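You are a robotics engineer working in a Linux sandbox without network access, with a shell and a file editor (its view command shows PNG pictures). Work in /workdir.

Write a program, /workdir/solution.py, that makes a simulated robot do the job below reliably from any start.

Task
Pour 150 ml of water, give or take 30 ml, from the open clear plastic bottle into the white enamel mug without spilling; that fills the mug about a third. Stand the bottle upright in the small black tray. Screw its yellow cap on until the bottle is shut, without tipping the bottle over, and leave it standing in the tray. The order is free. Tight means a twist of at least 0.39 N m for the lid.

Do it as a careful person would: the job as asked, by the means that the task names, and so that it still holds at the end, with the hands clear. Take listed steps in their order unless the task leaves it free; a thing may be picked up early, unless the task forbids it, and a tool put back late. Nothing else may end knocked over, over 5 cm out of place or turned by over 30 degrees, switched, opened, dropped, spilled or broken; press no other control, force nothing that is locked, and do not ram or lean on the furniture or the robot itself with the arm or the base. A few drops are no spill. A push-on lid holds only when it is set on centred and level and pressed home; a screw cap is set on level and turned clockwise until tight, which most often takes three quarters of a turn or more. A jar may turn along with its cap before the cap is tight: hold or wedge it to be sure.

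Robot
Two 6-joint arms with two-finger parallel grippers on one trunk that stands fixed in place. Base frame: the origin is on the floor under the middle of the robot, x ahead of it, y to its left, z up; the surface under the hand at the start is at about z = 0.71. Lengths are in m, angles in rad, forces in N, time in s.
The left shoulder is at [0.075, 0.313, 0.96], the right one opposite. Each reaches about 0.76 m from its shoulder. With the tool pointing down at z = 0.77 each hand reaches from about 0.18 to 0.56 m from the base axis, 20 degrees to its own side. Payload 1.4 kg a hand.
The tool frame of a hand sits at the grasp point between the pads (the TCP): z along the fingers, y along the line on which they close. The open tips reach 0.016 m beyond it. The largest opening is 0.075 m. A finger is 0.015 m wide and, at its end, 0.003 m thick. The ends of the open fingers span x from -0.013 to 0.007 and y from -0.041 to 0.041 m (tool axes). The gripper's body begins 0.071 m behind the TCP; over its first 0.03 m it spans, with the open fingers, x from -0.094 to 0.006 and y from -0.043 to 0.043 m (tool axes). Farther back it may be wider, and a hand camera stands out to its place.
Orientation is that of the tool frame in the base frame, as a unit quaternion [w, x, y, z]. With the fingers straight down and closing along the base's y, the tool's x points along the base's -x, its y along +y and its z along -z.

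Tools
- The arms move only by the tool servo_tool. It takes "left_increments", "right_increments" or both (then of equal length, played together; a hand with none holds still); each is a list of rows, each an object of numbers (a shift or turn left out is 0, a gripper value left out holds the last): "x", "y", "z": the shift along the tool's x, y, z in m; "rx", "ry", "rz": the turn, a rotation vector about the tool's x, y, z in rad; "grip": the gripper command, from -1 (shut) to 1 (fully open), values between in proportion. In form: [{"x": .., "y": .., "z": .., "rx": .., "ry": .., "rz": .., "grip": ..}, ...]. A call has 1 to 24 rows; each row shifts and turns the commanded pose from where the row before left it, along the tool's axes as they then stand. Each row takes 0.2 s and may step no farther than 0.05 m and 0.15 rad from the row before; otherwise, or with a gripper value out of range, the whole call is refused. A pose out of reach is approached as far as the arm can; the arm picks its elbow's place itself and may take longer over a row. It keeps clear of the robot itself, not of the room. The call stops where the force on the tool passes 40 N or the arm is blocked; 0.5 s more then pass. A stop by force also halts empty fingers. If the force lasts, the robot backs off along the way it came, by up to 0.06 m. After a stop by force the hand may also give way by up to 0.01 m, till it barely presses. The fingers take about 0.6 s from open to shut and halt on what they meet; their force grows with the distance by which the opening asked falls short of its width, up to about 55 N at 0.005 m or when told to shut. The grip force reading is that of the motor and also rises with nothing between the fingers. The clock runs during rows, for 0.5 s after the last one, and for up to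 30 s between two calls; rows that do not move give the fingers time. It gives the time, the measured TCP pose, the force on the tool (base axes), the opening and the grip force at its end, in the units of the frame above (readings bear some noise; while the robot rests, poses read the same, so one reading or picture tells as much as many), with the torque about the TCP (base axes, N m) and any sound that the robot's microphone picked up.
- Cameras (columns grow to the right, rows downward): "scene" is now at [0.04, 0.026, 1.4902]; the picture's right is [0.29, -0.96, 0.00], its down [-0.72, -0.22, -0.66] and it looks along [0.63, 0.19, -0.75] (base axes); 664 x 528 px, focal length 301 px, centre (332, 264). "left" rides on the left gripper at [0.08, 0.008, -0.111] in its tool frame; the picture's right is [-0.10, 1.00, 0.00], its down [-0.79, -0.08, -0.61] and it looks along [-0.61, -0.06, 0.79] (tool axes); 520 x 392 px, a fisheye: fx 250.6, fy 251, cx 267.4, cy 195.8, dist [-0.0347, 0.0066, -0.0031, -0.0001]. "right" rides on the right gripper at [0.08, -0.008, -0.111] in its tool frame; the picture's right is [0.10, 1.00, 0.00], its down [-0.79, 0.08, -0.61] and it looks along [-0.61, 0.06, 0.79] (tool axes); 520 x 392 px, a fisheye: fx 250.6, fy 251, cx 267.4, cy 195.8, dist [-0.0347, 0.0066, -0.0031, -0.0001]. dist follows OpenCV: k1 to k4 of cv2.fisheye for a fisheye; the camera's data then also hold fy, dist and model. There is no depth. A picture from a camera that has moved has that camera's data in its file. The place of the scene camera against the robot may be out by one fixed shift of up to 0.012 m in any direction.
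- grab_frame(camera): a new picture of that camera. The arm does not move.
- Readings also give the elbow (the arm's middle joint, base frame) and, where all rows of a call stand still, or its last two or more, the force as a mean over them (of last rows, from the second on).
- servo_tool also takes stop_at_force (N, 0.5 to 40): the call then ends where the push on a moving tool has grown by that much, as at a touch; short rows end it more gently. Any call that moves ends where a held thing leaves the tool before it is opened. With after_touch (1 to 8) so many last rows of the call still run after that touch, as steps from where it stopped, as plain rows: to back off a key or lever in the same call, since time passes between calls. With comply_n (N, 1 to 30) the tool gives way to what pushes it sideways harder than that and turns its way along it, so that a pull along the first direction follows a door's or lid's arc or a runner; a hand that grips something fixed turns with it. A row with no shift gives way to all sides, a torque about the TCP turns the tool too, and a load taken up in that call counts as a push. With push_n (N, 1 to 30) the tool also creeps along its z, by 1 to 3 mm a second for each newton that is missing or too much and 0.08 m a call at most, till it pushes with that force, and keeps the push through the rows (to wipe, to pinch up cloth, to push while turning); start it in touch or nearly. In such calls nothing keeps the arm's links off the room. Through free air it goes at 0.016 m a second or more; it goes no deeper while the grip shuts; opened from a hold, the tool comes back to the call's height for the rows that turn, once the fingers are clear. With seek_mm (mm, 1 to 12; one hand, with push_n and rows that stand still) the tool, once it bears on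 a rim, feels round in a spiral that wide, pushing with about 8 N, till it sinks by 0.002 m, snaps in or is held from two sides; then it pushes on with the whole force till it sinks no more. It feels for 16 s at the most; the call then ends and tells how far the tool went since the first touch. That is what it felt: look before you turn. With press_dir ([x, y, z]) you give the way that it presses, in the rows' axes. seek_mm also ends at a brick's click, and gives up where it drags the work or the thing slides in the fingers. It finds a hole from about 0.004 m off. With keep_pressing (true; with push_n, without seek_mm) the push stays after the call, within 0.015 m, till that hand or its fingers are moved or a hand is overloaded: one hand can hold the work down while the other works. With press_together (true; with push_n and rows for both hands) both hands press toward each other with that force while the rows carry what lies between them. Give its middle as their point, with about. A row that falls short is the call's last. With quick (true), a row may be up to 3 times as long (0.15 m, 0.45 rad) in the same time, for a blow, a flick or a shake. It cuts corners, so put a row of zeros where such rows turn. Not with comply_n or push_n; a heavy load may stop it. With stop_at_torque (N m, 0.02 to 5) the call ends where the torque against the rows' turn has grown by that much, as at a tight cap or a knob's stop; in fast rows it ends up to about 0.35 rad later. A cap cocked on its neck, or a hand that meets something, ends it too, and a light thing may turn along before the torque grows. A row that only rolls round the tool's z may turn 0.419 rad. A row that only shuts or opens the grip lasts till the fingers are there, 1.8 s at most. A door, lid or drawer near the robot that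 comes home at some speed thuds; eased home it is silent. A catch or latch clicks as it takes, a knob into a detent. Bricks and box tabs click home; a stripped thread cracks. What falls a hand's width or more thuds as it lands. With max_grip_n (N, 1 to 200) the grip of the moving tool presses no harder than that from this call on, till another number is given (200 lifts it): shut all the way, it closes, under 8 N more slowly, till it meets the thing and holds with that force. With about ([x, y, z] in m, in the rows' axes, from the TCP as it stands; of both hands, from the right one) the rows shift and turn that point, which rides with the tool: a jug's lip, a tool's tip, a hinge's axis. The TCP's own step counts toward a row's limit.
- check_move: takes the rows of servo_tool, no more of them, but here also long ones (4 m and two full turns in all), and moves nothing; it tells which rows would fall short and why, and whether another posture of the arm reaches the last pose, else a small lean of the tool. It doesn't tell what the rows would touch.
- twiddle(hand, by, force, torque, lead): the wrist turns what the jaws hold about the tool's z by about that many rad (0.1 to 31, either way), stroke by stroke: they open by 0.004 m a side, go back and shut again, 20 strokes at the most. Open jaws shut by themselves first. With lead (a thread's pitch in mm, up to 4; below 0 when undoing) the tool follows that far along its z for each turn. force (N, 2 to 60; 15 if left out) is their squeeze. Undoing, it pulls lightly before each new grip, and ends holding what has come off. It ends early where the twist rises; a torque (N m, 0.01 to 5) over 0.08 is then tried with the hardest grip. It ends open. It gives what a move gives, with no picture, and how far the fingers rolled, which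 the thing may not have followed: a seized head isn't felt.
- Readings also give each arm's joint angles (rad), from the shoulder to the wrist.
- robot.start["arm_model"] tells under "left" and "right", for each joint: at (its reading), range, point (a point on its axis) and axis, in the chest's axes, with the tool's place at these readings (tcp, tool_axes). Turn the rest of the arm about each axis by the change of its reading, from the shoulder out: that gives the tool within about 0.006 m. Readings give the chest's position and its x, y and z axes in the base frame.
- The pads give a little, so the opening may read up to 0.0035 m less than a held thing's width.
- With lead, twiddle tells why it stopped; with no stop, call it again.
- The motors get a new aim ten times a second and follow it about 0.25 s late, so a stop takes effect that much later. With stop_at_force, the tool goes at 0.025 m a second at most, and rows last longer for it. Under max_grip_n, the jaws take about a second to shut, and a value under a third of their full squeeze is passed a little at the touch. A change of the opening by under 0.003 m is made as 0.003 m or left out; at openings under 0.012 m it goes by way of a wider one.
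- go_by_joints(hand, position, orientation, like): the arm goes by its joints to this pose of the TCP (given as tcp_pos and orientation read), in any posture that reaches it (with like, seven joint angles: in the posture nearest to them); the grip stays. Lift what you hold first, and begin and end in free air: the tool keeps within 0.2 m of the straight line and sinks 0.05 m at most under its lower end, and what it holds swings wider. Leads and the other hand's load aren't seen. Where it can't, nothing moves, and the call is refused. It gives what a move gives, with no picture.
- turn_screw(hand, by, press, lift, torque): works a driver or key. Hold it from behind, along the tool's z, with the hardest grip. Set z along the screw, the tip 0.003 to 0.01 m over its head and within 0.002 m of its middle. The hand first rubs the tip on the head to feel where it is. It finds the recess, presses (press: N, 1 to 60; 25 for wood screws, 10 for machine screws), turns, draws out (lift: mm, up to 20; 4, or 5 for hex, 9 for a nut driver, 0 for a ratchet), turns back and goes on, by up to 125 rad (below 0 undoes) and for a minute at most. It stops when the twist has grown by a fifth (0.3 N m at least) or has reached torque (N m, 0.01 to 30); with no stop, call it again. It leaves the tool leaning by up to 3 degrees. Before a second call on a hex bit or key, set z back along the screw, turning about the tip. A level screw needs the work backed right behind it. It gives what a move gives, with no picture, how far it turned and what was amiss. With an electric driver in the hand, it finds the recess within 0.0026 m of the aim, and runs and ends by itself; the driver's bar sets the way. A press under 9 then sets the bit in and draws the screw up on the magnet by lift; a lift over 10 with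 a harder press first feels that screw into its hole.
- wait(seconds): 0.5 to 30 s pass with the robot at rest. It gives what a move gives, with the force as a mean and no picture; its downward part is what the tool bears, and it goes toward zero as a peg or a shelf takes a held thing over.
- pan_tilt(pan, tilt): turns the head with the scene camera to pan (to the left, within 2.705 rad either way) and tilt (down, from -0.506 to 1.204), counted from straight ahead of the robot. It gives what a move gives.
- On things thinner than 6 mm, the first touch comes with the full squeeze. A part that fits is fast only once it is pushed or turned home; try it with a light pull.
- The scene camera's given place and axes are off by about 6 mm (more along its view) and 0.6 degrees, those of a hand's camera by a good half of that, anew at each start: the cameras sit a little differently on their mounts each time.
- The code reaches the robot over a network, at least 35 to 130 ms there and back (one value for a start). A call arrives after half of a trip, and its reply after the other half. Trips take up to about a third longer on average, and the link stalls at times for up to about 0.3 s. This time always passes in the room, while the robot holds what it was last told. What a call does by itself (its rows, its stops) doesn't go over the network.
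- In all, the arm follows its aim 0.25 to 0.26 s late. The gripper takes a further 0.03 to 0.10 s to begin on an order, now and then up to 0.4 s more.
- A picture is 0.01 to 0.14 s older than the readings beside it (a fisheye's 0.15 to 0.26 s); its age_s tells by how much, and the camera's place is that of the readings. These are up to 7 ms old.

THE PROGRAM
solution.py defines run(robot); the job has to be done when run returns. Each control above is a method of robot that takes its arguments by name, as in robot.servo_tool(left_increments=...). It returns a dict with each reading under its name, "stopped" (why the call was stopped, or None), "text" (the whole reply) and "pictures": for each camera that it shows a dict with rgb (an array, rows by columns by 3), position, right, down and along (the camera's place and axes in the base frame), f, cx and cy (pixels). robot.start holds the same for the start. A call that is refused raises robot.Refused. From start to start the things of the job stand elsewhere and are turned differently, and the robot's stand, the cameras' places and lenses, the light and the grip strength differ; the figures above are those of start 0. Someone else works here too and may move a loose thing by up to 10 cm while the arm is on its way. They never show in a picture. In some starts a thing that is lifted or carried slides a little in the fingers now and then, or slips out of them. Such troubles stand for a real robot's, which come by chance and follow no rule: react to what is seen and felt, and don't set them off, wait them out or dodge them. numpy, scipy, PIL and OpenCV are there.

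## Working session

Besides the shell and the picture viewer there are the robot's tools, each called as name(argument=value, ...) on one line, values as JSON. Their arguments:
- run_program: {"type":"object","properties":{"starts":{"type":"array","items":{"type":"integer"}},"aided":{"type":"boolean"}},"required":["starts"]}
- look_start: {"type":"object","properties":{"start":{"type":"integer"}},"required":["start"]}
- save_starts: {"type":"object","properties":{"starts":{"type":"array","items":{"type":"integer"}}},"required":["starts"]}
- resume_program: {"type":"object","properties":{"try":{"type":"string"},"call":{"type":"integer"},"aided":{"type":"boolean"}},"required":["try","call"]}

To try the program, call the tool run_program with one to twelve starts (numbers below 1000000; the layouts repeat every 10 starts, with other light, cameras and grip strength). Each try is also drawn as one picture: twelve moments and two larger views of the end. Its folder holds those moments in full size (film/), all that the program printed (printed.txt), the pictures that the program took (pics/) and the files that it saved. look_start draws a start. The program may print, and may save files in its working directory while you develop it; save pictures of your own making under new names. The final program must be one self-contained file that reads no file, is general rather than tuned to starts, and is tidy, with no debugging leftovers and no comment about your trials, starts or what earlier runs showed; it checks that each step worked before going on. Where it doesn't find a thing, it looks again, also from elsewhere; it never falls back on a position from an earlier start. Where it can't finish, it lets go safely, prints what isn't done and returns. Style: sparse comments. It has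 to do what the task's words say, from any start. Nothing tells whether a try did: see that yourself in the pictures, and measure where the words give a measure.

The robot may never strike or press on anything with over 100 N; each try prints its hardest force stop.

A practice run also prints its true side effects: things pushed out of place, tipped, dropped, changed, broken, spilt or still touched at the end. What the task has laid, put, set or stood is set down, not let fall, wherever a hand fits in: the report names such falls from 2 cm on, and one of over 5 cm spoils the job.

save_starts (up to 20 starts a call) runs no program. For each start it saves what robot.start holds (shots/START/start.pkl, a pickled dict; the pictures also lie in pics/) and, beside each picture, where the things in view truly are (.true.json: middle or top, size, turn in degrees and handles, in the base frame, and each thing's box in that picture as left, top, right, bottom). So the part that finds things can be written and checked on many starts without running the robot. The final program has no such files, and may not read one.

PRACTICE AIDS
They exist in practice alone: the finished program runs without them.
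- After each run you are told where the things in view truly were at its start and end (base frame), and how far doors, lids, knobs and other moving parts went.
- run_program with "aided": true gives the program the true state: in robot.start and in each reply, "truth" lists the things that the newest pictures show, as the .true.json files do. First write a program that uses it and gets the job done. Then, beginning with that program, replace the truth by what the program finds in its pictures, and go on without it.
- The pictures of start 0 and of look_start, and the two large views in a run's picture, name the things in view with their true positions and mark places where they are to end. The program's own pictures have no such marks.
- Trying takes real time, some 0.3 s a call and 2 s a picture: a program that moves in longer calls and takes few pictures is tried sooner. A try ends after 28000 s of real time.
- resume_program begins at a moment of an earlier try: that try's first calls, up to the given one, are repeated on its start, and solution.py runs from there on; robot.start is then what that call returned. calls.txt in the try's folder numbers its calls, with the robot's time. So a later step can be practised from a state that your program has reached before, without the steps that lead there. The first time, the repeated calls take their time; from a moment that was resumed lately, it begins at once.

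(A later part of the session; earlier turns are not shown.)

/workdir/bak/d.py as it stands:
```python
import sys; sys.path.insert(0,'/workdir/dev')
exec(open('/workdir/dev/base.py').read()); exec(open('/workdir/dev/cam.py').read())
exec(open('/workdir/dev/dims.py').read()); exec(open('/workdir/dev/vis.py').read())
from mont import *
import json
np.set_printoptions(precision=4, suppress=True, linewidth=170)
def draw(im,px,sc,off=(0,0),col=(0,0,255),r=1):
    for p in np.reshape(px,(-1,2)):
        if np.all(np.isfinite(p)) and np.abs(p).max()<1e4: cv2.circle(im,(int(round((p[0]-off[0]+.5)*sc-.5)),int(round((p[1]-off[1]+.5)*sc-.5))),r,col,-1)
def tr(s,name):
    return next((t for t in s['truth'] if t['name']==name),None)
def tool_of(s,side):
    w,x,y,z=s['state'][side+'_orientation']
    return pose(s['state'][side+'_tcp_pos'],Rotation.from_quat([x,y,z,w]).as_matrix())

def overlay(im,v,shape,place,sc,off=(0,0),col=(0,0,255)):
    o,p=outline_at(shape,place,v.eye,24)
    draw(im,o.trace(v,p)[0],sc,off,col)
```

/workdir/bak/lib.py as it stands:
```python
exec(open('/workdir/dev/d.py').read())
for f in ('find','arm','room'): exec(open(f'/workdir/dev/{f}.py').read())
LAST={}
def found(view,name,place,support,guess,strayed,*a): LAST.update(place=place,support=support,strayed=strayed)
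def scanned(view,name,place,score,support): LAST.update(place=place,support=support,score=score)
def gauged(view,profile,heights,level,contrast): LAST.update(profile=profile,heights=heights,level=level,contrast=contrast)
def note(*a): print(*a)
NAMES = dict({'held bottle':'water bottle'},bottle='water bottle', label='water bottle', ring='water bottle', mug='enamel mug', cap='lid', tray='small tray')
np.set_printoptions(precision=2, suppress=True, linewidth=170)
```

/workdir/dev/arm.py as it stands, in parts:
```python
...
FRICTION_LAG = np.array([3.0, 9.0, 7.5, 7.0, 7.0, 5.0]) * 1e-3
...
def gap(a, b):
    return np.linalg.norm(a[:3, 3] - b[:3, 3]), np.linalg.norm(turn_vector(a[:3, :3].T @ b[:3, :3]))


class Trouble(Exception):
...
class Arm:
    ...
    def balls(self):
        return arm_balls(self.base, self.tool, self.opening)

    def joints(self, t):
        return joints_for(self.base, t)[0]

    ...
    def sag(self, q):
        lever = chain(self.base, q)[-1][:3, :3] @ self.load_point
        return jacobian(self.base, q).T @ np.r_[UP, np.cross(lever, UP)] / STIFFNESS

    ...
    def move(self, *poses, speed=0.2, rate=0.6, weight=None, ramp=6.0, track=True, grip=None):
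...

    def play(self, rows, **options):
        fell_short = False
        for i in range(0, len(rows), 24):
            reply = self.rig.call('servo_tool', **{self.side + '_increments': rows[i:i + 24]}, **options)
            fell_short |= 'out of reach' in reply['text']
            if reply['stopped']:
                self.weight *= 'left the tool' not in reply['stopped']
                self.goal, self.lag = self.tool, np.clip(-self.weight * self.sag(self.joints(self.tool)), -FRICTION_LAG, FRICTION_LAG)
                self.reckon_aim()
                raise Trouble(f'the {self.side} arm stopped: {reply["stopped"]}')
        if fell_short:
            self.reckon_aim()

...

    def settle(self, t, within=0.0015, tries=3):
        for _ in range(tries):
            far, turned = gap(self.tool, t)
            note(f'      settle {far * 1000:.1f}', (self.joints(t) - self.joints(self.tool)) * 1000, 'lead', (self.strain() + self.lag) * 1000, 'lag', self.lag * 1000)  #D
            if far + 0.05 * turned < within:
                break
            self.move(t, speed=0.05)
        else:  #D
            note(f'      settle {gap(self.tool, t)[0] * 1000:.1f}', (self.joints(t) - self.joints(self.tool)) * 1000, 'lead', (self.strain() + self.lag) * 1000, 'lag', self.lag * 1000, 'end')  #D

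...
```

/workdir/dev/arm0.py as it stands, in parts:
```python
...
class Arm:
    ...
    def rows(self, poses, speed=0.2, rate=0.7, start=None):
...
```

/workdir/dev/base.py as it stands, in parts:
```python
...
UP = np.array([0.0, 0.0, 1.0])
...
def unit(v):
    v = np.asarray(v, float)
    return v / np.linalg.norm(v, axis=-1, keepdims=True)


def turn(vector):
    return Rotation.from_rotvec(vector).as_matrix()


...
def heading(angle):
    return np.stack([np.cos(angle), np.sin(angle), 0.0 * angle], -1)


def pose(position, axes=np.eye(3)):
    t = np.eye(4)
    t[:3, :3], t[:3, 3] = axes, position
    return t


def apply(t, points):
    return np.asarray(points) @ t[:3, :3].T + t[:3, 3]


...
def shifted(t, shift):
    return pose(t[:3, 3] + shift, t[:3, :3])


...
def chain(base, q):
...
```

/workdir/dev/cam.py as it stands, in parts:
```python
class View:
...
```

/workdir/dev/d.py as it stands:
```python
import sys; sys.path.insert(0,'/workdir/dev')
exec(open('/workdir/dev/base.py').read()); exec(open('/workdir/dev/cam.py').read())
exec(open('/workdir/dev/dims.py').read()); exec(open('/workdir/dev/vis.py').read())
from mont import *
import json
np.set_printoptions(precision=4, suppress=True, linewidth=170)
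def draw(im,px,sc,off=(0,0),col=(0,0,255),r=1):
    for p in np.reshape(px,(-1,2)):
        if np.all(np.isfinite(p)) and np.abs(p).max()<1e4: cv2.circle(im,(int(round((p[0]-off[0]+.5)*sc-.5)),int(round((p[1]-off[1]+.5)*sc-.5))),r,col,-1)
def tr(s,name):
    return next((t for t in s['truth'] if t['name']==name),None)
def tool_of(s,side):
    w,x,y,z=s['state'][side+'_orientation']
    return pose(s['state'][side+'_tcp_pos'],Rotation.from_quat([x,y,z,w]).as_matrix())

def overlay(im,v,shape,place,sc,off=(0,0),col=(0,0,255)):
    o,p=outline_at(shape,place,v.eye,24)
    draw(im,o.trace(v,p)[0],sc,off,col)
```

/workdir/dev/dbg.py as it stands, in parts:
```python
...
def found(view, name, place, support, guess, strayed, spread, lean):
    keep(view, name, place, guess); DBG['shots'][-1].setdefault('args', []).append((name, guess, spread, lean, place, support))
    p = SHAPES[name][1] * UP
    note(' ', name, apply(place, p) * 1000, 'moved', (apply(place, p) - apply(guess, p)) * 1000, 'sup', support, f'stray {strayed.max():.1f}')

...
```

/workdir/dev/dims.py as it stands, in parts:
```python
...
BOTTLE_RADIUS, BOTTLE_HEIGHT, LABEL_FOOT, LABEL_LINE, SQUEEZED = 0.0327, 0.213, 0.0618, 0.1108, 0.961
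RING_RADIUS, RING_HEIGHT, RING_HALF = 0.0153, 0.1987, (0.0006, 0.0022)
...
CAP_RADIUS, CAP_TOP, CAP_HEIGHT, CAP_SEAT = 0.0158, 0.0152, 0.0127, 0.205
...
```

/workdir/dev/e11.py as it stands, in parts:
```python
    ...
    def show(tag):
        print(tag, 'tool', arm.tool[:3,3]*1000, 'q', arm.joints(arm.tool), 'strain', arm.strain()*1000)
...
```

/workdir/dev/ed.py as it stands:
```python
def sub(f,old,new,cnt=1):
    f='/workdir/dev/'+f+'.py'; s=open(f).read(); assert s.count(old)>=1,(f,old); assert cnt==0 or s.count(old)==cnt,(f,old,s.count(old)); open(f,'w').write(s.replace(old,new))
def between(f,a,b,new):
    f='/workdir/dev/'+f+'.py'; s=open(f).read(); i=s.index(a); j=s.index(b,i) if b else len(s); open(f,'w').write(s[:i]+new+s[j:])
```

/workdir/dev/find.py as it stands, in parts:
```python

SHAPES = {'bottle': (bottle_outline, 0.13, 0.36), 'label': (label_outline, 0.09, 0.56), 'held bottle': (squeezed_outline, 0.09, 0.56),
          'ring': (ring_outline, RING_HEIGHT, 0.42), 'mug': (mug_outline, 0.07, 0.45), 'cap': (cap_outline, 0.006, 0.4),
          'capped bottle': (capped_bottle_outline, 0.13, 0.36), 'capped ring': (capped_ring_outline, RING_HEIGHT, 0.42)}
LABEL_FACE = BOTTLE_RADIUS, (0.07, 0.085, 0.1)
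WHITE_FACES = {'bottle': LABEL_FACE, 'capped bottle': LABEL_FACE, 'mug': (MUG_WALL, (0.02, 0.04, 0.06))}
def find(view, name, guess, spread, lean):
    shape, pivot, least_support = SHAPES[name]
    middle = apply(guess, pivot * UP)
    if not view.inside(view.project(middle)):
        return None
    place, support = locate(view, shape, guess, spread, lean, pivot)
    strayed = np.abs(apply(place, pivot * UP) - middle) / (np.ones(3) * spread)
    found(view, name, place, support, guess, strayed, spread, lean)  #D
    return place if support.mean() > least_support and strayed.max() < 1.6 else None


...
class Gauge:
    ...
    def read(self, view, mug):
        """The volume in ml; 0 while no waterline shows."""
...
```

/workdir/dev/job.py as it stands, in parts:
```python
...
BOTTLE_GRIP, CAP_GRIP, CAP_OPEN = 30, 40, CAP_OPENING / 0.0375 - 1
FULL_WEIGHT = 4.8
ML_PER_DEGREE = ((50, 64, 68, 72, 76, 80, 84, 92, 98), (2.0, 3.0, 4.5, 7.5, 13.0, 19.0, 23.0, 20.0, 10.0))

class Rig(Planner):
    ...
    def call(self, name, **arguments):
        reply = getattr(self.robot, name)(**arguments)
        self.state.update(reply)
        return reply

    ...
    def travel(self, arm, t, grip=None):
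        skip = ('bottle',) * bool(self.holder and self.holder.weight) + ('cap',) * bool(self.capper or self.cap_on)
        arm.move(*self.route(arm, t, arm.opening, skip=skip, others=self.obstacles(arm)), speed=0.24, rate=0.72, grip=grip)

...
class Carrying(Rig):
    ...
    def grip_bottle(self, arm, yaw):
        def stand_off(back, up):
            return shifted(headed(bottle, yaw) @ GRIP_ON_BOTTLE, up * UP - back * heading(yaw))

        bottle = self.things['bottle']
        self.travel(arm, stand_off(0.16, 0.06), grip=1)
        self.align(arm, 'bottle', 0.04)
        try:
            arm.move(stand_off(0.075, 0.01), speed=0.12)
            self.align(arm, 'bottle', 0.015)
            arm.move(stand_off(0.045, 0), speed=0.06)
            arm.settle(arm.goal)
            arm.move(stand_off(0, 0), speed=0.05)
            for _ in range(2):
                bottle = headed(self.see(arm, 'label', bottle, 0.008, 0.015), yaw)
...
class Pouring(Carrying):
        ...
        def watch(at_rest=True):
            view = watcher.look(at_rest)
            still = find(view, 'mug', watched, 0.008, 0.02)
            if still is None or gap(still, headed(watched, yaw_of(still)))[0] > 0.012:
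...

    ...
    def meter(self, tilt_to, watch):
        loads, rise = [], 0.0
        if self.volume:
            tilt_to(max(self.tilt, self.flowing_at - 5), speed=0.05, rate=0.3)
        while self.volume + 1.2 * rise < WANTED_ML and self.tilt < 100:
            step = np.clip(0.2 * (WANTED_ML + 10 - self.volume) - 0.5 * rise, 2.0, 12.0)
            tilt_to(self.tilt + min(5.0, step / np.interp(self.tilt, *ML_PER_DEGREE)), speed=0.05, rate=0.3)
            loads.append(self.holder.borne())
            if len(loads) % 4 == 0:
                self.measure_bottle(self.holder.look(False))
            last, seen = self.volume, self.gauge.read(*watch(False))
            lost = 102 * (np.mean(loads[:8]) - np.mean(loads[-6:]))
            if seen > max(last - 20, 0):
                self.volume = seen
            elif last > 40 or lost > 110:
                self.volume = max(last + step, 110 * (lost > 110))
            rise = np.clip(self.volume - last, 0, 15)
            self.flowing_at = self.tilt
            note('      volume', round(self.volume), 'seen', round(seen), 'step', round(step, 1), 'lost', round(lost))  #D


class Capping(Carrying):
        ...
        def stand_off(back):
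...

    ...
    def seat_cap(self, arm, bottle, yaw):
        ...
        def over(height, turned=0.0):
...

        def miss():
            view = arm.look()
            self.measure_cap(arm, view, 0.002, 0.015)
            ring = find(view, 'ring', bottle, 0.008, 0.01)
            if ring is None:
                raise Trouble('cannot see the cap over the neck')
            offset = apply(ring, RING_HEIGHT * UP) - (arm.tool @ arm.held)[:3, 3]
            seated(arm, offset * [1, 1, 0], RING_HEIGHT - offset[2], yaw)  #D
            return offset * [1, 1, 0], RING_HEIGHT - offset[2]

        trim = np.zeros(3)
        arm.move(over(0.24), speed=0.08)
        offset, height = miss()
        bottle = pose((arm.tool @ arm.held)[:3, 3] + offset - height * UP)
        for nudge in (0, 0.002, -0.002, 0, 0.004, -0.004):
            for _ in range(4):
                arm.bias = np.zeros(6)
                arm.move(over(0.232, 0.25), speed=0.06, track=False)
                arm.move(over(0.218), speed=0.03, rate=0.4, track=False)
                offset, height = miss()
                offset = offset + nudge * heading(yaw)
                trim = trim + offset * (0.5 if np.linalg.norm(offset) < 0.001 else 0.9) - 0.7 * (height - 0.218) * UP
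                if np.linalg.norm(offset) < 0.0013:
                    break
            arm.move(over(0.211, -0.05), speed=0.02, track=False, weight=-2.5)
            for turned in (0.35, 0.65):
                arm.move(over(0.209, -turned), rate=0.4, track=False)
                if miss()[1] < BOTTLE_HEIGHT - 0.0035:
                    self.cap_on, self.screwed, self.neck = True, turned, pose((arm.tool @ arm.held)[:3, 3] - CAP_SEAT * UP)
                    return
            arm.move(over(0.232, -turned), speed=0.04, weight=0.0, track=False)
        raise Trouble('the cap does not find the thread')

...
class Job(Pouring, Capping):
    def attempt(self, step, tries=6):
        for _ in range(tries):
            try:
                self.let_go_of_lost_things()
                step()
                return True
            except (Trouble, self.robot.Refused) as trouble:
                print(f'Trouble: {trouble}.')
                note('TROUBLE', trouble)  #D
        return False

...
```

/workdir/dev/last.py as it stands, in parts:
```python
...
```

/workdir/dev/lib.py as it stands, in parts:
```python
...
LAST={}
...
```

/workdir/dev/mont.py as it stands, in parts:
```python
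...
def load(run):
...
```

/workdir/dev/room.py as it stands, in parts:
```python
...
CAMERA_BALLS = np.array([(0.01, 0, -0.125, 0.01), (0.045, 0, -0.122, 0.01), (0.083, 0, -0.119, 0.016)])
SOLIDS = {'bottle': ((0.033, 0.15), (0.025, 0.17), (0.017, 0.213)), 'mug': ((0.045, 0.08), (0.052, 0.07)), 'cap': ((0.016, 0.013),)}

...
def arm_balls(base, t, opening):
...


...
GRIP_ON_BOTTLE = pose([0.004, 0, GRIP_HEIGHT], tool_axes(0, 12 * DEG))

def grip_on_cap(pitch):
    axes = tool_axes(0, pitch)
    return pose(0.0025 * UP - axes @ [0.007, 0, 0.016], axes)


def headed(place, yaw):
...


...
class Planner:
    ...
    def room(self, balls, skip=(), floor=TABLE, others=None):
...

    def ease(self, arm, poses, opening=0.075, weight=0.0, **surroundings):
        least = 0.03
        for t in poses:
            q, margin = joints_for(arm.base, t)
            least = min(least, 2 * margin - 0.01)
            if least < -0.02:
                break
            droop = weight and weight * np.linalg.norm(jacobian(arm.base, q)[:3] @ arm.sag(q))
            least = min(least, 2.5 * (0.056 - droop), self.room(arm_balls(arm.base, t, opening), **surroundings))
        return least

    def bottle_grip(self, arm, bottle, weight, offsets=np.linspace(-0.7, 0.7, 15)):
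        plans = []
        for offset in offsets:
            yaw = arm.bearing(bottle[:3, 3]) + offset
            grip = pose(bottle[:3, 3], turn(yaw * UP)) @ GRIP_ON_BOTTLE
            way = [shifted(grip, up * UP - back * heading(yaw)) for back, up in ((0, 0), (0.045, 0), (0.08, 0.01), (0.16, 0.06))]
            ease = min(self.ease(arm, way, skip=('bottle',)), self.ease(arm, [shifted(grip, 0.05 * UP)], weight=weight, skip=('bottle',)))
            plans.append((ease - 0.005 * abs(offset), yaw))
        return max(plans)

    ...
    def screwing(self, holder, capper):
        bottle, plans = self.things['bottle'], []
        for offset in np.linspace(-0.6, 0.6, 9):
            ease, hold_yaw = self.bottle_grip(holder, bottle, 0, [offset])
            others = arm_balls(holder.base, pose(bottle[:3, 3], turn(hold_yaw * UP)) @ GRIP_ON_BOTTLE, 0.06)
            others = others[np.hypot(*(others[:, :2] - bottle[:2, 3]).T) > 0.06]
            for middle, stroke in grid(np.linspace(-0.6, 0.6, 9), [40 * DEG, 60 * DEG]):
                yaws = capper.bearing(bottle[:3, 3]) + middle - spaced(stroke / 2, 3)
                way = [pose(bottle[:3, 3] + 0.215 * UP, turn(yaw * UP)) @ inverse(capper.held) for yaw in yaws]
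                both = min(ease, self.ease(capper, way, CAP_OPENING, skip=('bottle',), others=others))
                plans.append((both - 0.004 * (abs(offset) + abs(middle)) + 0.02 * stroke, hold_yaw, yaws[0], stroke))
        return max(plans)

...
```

```bash
cd /workdir; grep "seat \|screw \|TROUBLE\|screwing\|cap grip" runs/032_start41/log.txt | cut -c1-150 | awk 'NR<=36 || /TROUB/' ; grep " screw " runs/032_start41/log.txt | tail -2; ls runs/032_start41 runs/032_start41/film | head -30
```

```text
[139s c91 p21] TROUBLE the bottle has slid too far to pour
[288s c225 p75] cap grip 0.020657043565449937 -19.582449604906003 46.0
[299s c228 p76] cap grip 0.026928394532979495 -19.901413440943863 46.0
[310s c239 p79] cap gripped left [663.25  82.34 731.95] err [ 0.85 -0.03  1.04] W -0.12 lead 8 w 0.0305 ('true', [0.527, 0.007, 0.82], 0)
[319s c246 p81] screwing 0.04554395102393195 67.86430240239413 -1.9768878211114083 59.99999999999999
[353s c269 p88] seat [1.31 0.51] h 240.4 z 972.4 ('true', array([0., 0.]), 241, 2, 0)
[357s c273 p89] seat [ 3.28 -0.33] h 215.6 z 947.1 ('true', array([-0.96, -1.03]), 216, 1, 0)
[361s c277 p90] seat [0.17 0.74] h 216.2 z 948.0 ('true', array([-3.03,  0.9 ]), 216, 1, 0)
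[365s c281 p91] seat [-0.51  3.4 ] h 213.1 z 944.2 ('true', array([-2.17,  4.93]), 214, 2, 0)
[368s c284 p92] seat [-1.31  3.78] h 212.4 z 943.5 ('true', array([-1.17,  4.96]), 214, 2, 0)
[374s c289 p93] seat [0.93 1.11] h 218.8 z 950.5 ('true', array([-3.07,  1.9 ]), 219, 1, 0)
[378s c293 p94] seat [-2.09  0.37] h 216.3 z 948.2 ('true', array([-6.03,  0.79]), 216, 1, 0)
[382s c297 p95] seat [-4.5   2.86] h 212.8 z 944.3 ('true', array([-6.13,  3.79]), 214, 2, 0)
[384s c300 p96] seat [-3.37  2.59] h 212.7 z 943.6 ('true', array([-4.14,  3.86]), 214, 1, 0)
[390s c305 p97] seat [-1.46  0.17] h 218.1 z 950.1 ('true', array([-4.  , -0.14]), 218, 1, 0)
[395s c309 p98] seat [ 1.03 -0.83] h 218.3 z 949.9 ('true', array([-2.96, -1.1 ]), 218, 1, 0)
[399s c313 p99] seat [-0.26  2.89] h 213.0 z 944.1 ('true', array([-2.1 ,  2.93]), 214, 2, 0)
[401s c316 p100] seat [0.56 3.73] h 212.6 z 943.8 ('true', array([-0.14,  4.  ]), 214, 1, 0)
[408s c321 p101] seat [2.14 0.9 ] h 218.5 z 950.0 ('true', array([-1.03,  0.96]), 219, 1, 0)
[411s c325 p102] seat [ 0.41 -0.5 ] h 217.7 z 949.2 ('true', array([-4.  , -0.14]), 217, 1, 0)
[415s c329 p103] seat [-0.99  2.4 ] h 212.8 z 944.0 ('true', array([-3.1 ,  2.89]), 214, 1, 0)
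[418s c332 p104] seat [-1.02  3.48] h 212.3 z 943.8 ('true', array([-1.1 ,  2.96]), 214, 1, 0)
[424s c337 p105] seat [1.33 0.59] h 217.6 z 949.7 ('true', array([-2.03,  0.93]), 218, 1, 0)
[428s c341 p106] seat [-5.76 -0.23] h 217.5 z 949.9 ('true', array([-9.03,  0.69]), 218, 1, 0)
[432s c345 p107] seat [-4.26  0.16] h 218.8 z 950.8 ('true', array([-7.03,  0.76]), 219, 1, 0)
[436s c349 p108] seat [-3.96  2.44] h 212.7 z 944.2 ('true', array([-6.13,  3.79]), 214, 1, 0)
[439s c352 p109] seat [-3.86  2.62] h 212.5 z 944.0 ('true', array([-4.1 ,  2.86]), 214, 2, 0)
[445s c357 p110] seat [-3.48 -0.06] h 218.8 z 950.9 ('true', array([-6.03,  0.79]), 219, 1, 0)
[449s c361 p111] seat [2.43 1.23] h 217.6 z 949.7 ('true', array([-1.07,  1.96]), 218, 1, 0)
[453s c365 p112] seat [ 5.43 -1.13] h 218.0 z 949.5 ('true', array([ 1.03, -0.96]), 218, 1, 0)
[457s c369 p113] seat [2.35 1.06] h 217.2 z 949.2 ('true', array([-1.03,  0.96]), 217, 1, 0)
[461s c373 p114] seat [ 0.77 -0.42] h 205.3 z 937.8 ('true', array([ 1.03, -0.96]), 206, 0, 0)
[461s c373 p114] screw 20 T 0.1 ex -0.10 hold -0.03 w 0.0305 z 937.8
[462s c374 p114] screw 30 T 0.09 ex -0.11 hold -0.04 w 0.0305 z 937.3
[463s c375 p114] screw 40 T 0.13 ex -0.07 hold -0.03 w 0.0305 z 937.1
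[464s c376 p114] screw 50 T 0.02 ex -0.08 hold 0.01 w 0.0305 z 936.6
[524s c427 p118] screw 261 T 0.54 ex 0.43 hold -0.38 w 0.0302 z 935.6
[525s c428 p118] screw 264 T 0.7 ex 0.59 hold -0.4 w 0.0302 z 935.3
runs/032_start41:
calls.txt
film
film.png
log.txt
pics
printed.txt
shots.pkl
solution.py

runs/032_start41/film:
00_0s.png
01_35s.png
02_66s.png
03_92s.png
04_120s.png
05_165s.png
06_209s.png
07_263s.png
08_339s.png
09_419s.png
10_492s.png
11_545s.png
```

```bash
cd /workdir; cat > dev/seats.py <<'EOF'
import re,sys,glob,numpy as np
np.set_printoptions(precision=1,suppress=True,linewidth=200)
for d in sys.argv[1:]:
    R=[]
    for l in open(d+'/log.txt'):
        if '] seat ' in l and 'true' in l:
            n=[float(x) for x in re.findall(r'-?\d+\.?\d*',l.split('] seat')[1])]; R.append(n[:9])
    if not R: continue
    R=np.array(R); hover=(R[:,6]>215)&(R[:,6]<225); b=R[:,:2]-R[:,4:6]
    first=np.flatnonzero(R[:,6]<215.5)
    k=first[0] if len(first) else -1
    side=[l.split('cap gripped ')[1][:5] for l in open(d+'/log.txt') if 'cap gripped' in l][0]
    print(d.split('/')[-1][:12].ljust(12),side,'n',len(R),'bias240',b[0],'bias218',b[hover].mean(0) if hover.any() else '', 'before',R[k-1,4:6],'pressed',R[k,4:7],'bias',b[k],'tilt',R[k-1,7])
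EOF
python3 dev/seats.py runs/02[6-9]* runs/03[0-2]* | cut -c1-170
```

```text
026_start1   left  n 3 bias240 [4.2 0.5] bias218  before [ 0.6 11. ] pressed [ -3.   -0.1 214. ] bias [3.6 0.1] tilt 2.0
026_start5   right n 12 bias240 [ 4.6 -0.4] bias218 [ 4.7 -1.2] before [-0.6  0.8] pressed [  5.8   1.6 214. ] bias [ 4.6 -0.4] tilt 6.0
026_start8   left  n 3 bias240 [3.3 0.4] bias218  before [1.6 1.6] pressed [ -0.9  -0.3 212. ] bias [ 2.2 -0. ] tilt 0.0
026_start9   left  n 4 bias240 [ 2.7 -0.1] bias218 [ 3.8 -0.4] before [-1.8  6.8] pressed [ -3.   -0.3 214. ] bias [ 5.2 -0.5] tilt 1.0
027_start1   left  n 4 bias240 [1.7 0.1] bias218  before [1. 1.] pressed [ -0.   2. 213.] bias [ 4.  -0.6] tilt 2.0
027_start2   left  n 3 bias240 [2.6 0.6] bias218  before [-7.7 -2.4] pressed [ -3.   -0.5 215. ] bias [ 3.2 -0.3] tilt 1.0
027_start5   right n 17 bias240 [3.9 0.6] bias218 [2.4 0.3] before [-10.8  -3. ] pressed [ -3.1   0.7 213. ] bias [2.7 1.3] tilt 3.0
027_start6   left  n 4 bias240 [ 0.1 -0.3] bias218 [1.  0.6] before [-1.  -0.2] pressed [  0.   0. 207.] bias [0.  0.3] tilt 0.0
028_start20  left  n 3 bias240 [2.9 0.5] bias218  before [-8.6  2.4] pressed [ -2.8  -1.6 214. ] bias [2.5 0.5] tilt 3.0
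028_start23  left  n 4 bias240 [0.3 1.1] bias218 [ 2.5 -0.5] before [-4.9  4.6] pressed [  0.   0. 214.] bias [ 2.1 -0. ] tilt 2.0
028_start24  right n 15 bias240 [ 4.2 -0.8] bias218 [ 4.4 -0. ] before [-7.9 -1.4] pressed [ -5.1  -0.5 212. ] bias [ 5.5 -1. ] tilt 3.0
028_start27  left  n 6 bias240 [1.4 0.2] bias218 [ 3.  -0.7] before [-6.3 -3.2] pressed [  0.   0. 215.] bias [ 2.9 -0.5] tilt 2.0
028_start29  left  n 5 bias240 [1.5 0.4] bias218 [ 2.9 -0.3] before [-6.3  2.3] pressed [ -1.   -0.1 215. ] bias [ 3.  -0.5] tilt 2.0
028_start31  left  n 7 bias240 [4.4 0.8] bias218 [ 5.  -0.4] before [-8.  -0.1] pressed [ -4.   -0.1 214. ] bias [ 5.5 -0.4] tilt 1.0
032_start30  left  n 5 bias240 [1.4 0.3] bias218 [1.3 0.6] before [-7.2  0.7] pressed [ -1.8  -1.4 212. ] bias [0.7 0.3] tilt 3.0
032_start32  left  n 5 bias240 [ 3.1 -0.5] bias218 [ 3.5 -0.5] before [-10.8  -2.1] pressed [ -1.   -0.2 215. ] bias [ 4.4 -0.9] tilt 2.0
032_start33  left  n 3 bias240 [0.9 1.2] bias218  before [-5.4  5.4] pressed [ -1.3   0.6 214. ] bias [1.8 0.1] tilt 2.0
032_start34  right n 4 bias240 [ 3.1 -1.4] bias218 [2.4 0.5] before [-8.5 -5. ] pressed [ -1.   -0.1 210. ] bias [ 1.9 -1.1] tilt 4.0
032_start35  right n 4 bias240 [3.3 1. ] bias218  before [-9.9 -1.2] pressed [ -4.8  -1.6 212. ] bias [4.4 0.9] tilt 3.0
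032_start37  left  n 4 bias240 [-0.7 -0. ] bias218 [ 0.7 -0.9] before [3.1 0.5] pressed [  0.   0. 215.] bias [ 0.2 -0.2] tilt 2.0
032_start38  left  n 3 bias240 [3.9 0.3] bias218  before [-1.4 -5.2] pressed [  0.1  -1.  206. ] bias [0.5 1. ] tilt 1.0
032_start39  left  n 6 bias240 [ 1.9 -0.2] bias218 [ 3.1 -1.1] before [0.2 2.2] pressed [ -3.   2. 214.] bias [ 3.  -0.1] tilt 1.0
032_start41  left  n 27 bias240 [1.3 0.5] bias218 [ 3.5 -0.3] before [-3.   0.9] pressed [ -2.2   4.9 214. ] bias [ 1.7 -1.5] tilt 1.0
```

```bash
cd /workdir; cat > dev/sups.py <<'EOF'
import re,sys,numpy as np,collections
np.set_printoptions(precision=2,suppress=True,linewidth=200)
R=collections.defaultdict(list)
for d in sys.argv[1:]:
    for l in open(d+'/log.txt'):
        m=re.match(r'\[\d+s c\d+ p(\d+)\]   ([a-z ]+) \[.*moved \[(.*)\] sup \[(.*)\] stray (.*)',l)
        if m: R[m[2]].append((np.mean([float(x) for x in m[4].split()]),float(m[5]),d.split('/')[-1].replace('_start',':')+':'+m[1]))
for n,r in R.items():
    r.sort(); print(n,len(r),np.percentile([x[0] for x in r],[0,1,5,50]),[(round(float(x[0]),2),x[1],x[2]) for x in r[:7]])
EOF
python3 dev/sups.py $(ls -d runs/02[7-9]* runs/03[0-2]* | grep -v 032_start36)
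```

```text
bottle 181 [0.51 0.56 0.66 0.84] [(0.51, 0.2, '032:41:24'), (0.54, 0.2, '032:41:13'), (0.56, 0.1, '028:31:2'), (0.56, 0.2, '032:35:2'), (0.62, 0.2, '032:39:74'), (0.63, 0.1, '032:41:2'), (0.65, 0.2, '032:38:2')]
label 91 [0.54 0.54 0.63 0.86] [(0.54, 0.3, '032:38:24'), (0.54, 0.3, '032:38:20'), (0.59, 0.2, '032:41:14'), (0.6, 0.4, '032:34:11'), (0.63, 0.1, '032:35:4'), (0.64, 0.2, '032:41:25'), (0.65, 0.4, '032:35:3')]
held bottle 364 [0.5  0.59 0.65 0.83] [(0.5, 0.1, '032:41:16'), (0.5, 0.1, '032:41:16'), (0.56, 0.1, '032:41:27'), (0.56, 0.1, '032:41:27'), (0.61, 0.1, '032:38:33'), (0.62, 0.1, '032:41:17'), (0.62, 0.1, '032:41:15')]
ring 299 [0.13 0.15 0.22 0.88] [(0.13, 1.1, '027:9:65'), (0.13, 1.3, '027:9:71'), (0.14, 1.1, '027:9:88'), (0.15, 1.4, '027:9:83'), (0.16, 1.3, '027:9:95'), (0.16, 1.4, '027:9:102'), (0.17, 1.0, '027:9:82')]
mug 743 [0.45 0.57 0.68 0.82] [(0.45, 0.3, '029:29:32'), (0.45, 0.1, '028:31:17'), (0.5, 0.1, '028:29:18'), (0.51, 0.0, '027:9:27'), (0.51, 0.1, '032:34:70'), (0.54, 0.3, '032:39:18'), (0.56, 0.1, '028:27:19')]
cap 255 [0.38 0.48 0.69 0.86] [(0.38, 0.6, '027:6:70'), (0.43, 1.9, '027:6:57'), (0.47, 0.1, '027:6:69'), (0.49, 0.1, '027:6:56'), (0.52, 0.1, '027:6:76'), (0.56, 0.2, '028:31:73'), (0.6, 0.1, '028:31:77')]
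capped bottle 4 [0.8  0.8  0.8  0.85] [(0.8, 0.2, '027:5:106'), (0.82, 0.1, '027:5:107'), (0.87, 0.2, '027:5:108'), (0.91, 0.1, '027:5:105')]
```

```bash
cd /workdir; cat > dev/t31.py <<'EOF'
exec(open('/workdir/dev/lib.py').read())
import glob
rnd=np.random.default_rng(0); R={}
for d in sorted(glob.glob('/workdir/runs/032_start*/shots.pkl')):
    S=pickle.load(open(d,'rb')); n={}
    for sh in S:
        for name,guess,spread,lean,place,sup in sh.get('args',[]):
            if name not in ('label','held bottle','mug','bottle','cap') or n.get(name,0)>3 or sup.mean()<.5: continue
            n[name]=n.get(name,0)+1; v=View(sh['pic'],sh['place'])
            for _ in range(2):
                far=np.max(spread)*2.2+.012
                g=shifted(place,far*unit(rnd.normal(size=3)*([1,.2,1] if name=='held bottle' else [1,1,.1])))
                LAST.clear(); find(v,name,g,spread,lean)
                if LAST and gap(LAST['place'],place)[0]>.01: R.setdefault(name,[]).append((LAST['support'].mean(),LAST['strayed'].max()))
for n,r in R.items():
    r=np.array(r); k=r[:,1]<1.6; print(n,len(r),k.sum(),np.percentile(r[k,0],[50,75,90,97,100]))
EOF
python3 dev/t31.py; python3 dev/last.py "032:41:16,27,14 032:38:24" 4 350 full
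```

```text
bottle 51 37 [0.3  0.34 0.37 0.42 0.45]
label 59 48 [0.31 0.37 0.42 0.54 0.57]
held bottle 49 31 [0.4  0.43 0.46 0.49 0.51]
mug 25 19 [0.21 0.26 0.33 0.34 0.35]
cap 11 10 [0.02 0.05 0.07 0.09 0.1 ]
```

View /workdir/dev/m0.png

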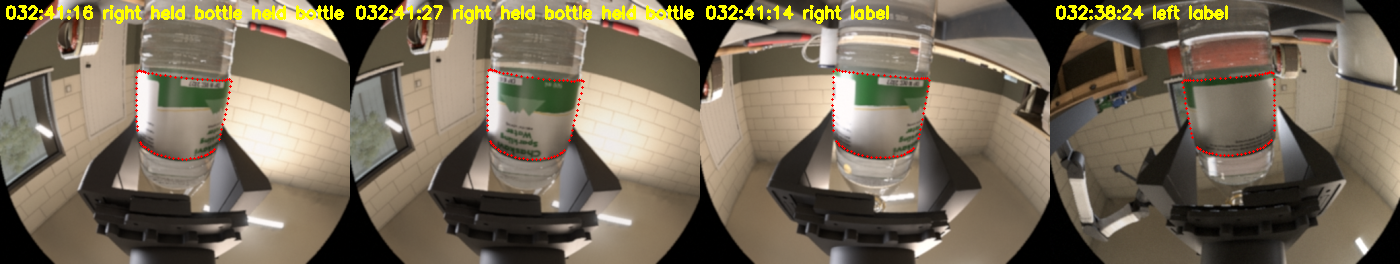

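```bash
cd /workdir; cat > /tmp/e.py <<'EOF'
exec(open('/workdir/dev/ed.py').read())
sub('find',"""    strayed = np.abs(apply(place, pivot * UP) - middle) / (np.ones(3) * spread)
""","""    strayed = np.max(np.abs(apply(place, pivot * UP) - middle) / spread)
""")
sub('find',"support.mean() > least_support and strayed.max() < 1.6","support.mean() > least_support + 0.1 * strayed and strayed < 1.6")
between('find',"SHAPES = ","LABEL_FACE",'''# Outline, height of its middle, least share of it that has to show.
SHAPES = {'bottle': (bottle_outline, 0.13, 0.36), 'capped bottle': (capped_bottle_outline, 0.13, 0.36),
          'label': (label_outline, 0.09, 0.46), 'held bottle': (squeezed_outline, 0.09, 0.46),
          'ring': (ring_outline, RING_HEIGHT, 0.36), 'capped ring': (capped_ring_outline, RING_HEIGHT, 0.36),
          'mug': (mug_outline, 0.07, 0.37), 'cap': (cap_outline, 0.006, 0.34)}
''')
sub('dbg',"{strayed.max():.1f}","{strayed:.1f}")
# falling short
between('arm',"    def play(self","    def settle(",'''    def play(self, rows, **options):
        for i in range(0, len(rows), 24):
            reply = self.rig.call('servo_tool', **{self.side + '_increments': rows[i:i + 24]}, **options)
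            stop = reply['stopped'] or ('out of reach' in reply['text'] and 'out of reach')
            if stop:
                self.weight *= 'left the tool' not in stop
                q = self.joints(self.tool)
                self.lag, self.bias = np.clip(-self.weight * self.sag(q), -FRICTION_LAG, FRICTION_LAG), np.zeros(6)
                self.goal, self.aim = self.tool, chain(self.base, q - self.zero + self.lag + self.weight * self.sag(q))[-1]
                raise Trouble(f'the {self.side} arm stopped: {stop}')

''')
# trunk
sub('room',"""            least = min(least, 2.5 * (0.056 - droop), self.room(arm_balls(arm.base, t, opening), **surroundings))
""","""            balls = arm_balls(arm.base, t, opening)
            to_trunk = np.min(np.max(balls[:, [0, 2]] - arm.base[[0, 2]] - TRUNK_CORNER, axis=1) - balls[:, 3])
            least = min(least, 2.5 * (0.056 - droop), to_trunk, self.room(balls, **surroundings))
""")
sub('room',"SOLIDS = {","TRUNK_CORNER = (0.095, -0.06)\nSOLIDS = {")
sub('room',"""def grip_on_cap(""","""def before_bottle(bottle, yaw, back, up):
    return shifted(headed(bottle, yaw) @ GRIP_ON_BOTTLE, up * UP - back * heading(yaw))


def grip_on_cap(""")
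sub('room',"""            grip = pose(bottle[:3, 3], turn(yaw * UP)) @ GRIP_ON_BOTTLE
            way = [shifted(grip, up * UP - back * heading(yaw)) for back, up in ((0, 0), (0.045, 0), (0.08, 0.01), (0.16, 0.06))]
            ease = min(self.ease(arm, way, skip=('bottle',)), self.ease(arm, [shifted(grip, 0.05 * UP)], weight=weight, skip=('bottle',)))
""","""            way = [before_bottle(bottle, yaw, back, up) for back, up in ((0, 0), (0.045, 0), (0.08, 0.01), (0.11, 0.06))]
            lifted = before_bottle(bottle, yaw, 0, 0.05)
            ease = min(self.ease(arm, way, skip=('bottle',)), self.ease(arm, [lifted], weight=weight, skip=('bottle',)))
""")
sub('room',"others = arm_balls(holder.base, pose(bottle[:3, 3], turn(hold_yaw * UP)) @ GRIP_ON_BOTTLE, 0.06)","others = arm_balls(holder.base, before_bottle(bottle, hold_yaw, 0, 0), 0.06)")
sub('job',"""            return shifted(headed(bottle, yaw) @ GRIP_ON_BOTTLE, up * UP - back * heading(yaw))
""","""            return before_bottle(bottle, yaw, back, up)
""")
sub('job',"""        self.travel(arm, stand_off(0.16, 0.06), grip=1)
""","""        self.travel(arm, max((stand_off(back, 0.06) for back in (0.16, 0.135, 0.11)), key=lambda t: min(self.ease(arm, [t]), 0.015)), grip=1)
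""")
# gauge logic
sub('job',"loads, rise = [], 0.0","loads, rise, seen = [], 0.0, 0.0")
sub('job',"last, seen = self.volume, self.gauge.read(*watch(False))","last, seen_before, seen = self.volume, seen, self.gauge.read(*watch(False))")
sub('job',"""            if seen > max(last - 20, 0):
                self.volume = seen
            elif last > 40 or lost > 110:
                self.volume = max(last + step, 110 * (lost > 110))
""","""            if seen and (seen > last - 20 or seen_before and abs(seen - seen_before) < 20):
                self.volume = seen
            elif last > 40 or lost > 130:
                self.volume = max(last + step, 110 * (lost > 130))
""")
# seating
sub('job',"""            offset = apply(ring, RING_HEIGHT * UP) - (arm.tool @ arm.held)[:3, 3]
""","""            offset = apply(ring, RING_HEIGHT * UP) - (arm.tool @ arm.held)[:3, 3]
            offset -= RING_RANGE_BIAS * unit(apply(ring, RING_HEIGHT * UP) - view.eye)
""")
sub('job',"FULL_WEIGHT = 4.8\n","FULL_WEIGHT, RING_RANGE_BIAS = 4.8, 0.003\n")
between('job',"        for nudge in (0, 0.002","        raise Trouble('the cap does not find the thread')","""        for nudge in np.outer([0, -0.002, 0.002, 0, -0.004, 0.004], heading(yaw)):
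            for _ in range(4):
                arm.bias = np.zeros(6)
                arm.move(over(0.232, 0.25), speed=0.06, track=False)
                arm.move(over(0.219), speed=0.03, rate=0.4, track=False)
                offset, height = miss()
                off_centre = np.linalg.norm(offset + nudge)
                trim = trim + (offset + nudge) * (0.5 if off_centre < 0.001 else 0.9) - 0.7 * (height - 0.219) * UP
                if off_centre < 0.0013:
                    break
            arm.move(over(0.211, -0.05), speed=0.02, track=False, weight=-2.5)
            for turned in (0.3, 0.48, 0.65):
                arm.move(over(0.209, -turned), rate=0.4, track=False)
                offset, height = miss()
                if height < BOTTLE_HEIGHT - 0.0035:
                    self.cap_on, self.screwed, self.neck = True, turned, pose((arm.tool @ arm.held)[:3, 3] - CAP_SEAT * UP)
                    return
                trim = trim + np.clip(offset + nudge, -0.003, 0.003)
            arm.move(over(0.232, -turned), speed=0.04, weight=0.0, track=False)
""")
sub('job',"def attempt(self, step, tries=6):","def attempt(self, step, tries=10):")
EOF
python3 /tmp/e.py; grep -h "] seat" runs/032_start3[0-5]/log.txt | cut -d']' -f3- | awk '{print $2, $(NF-2)}' | tr '\n' ';'
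```

```text
244.4 245,;212.0 212,;217.4 218,;219.2 219,;206.0 206,;244.5 245,;215.5 215,;214.8 215,;219.3 219,;206.1 206,;240.9 241,;214.6 214,;205.4 206,;243.1 242,;209.6 210,;217.1 216,;206.9 207,;246.0 244,;213.5 212,;212.6 212,;206.3 206,;
```

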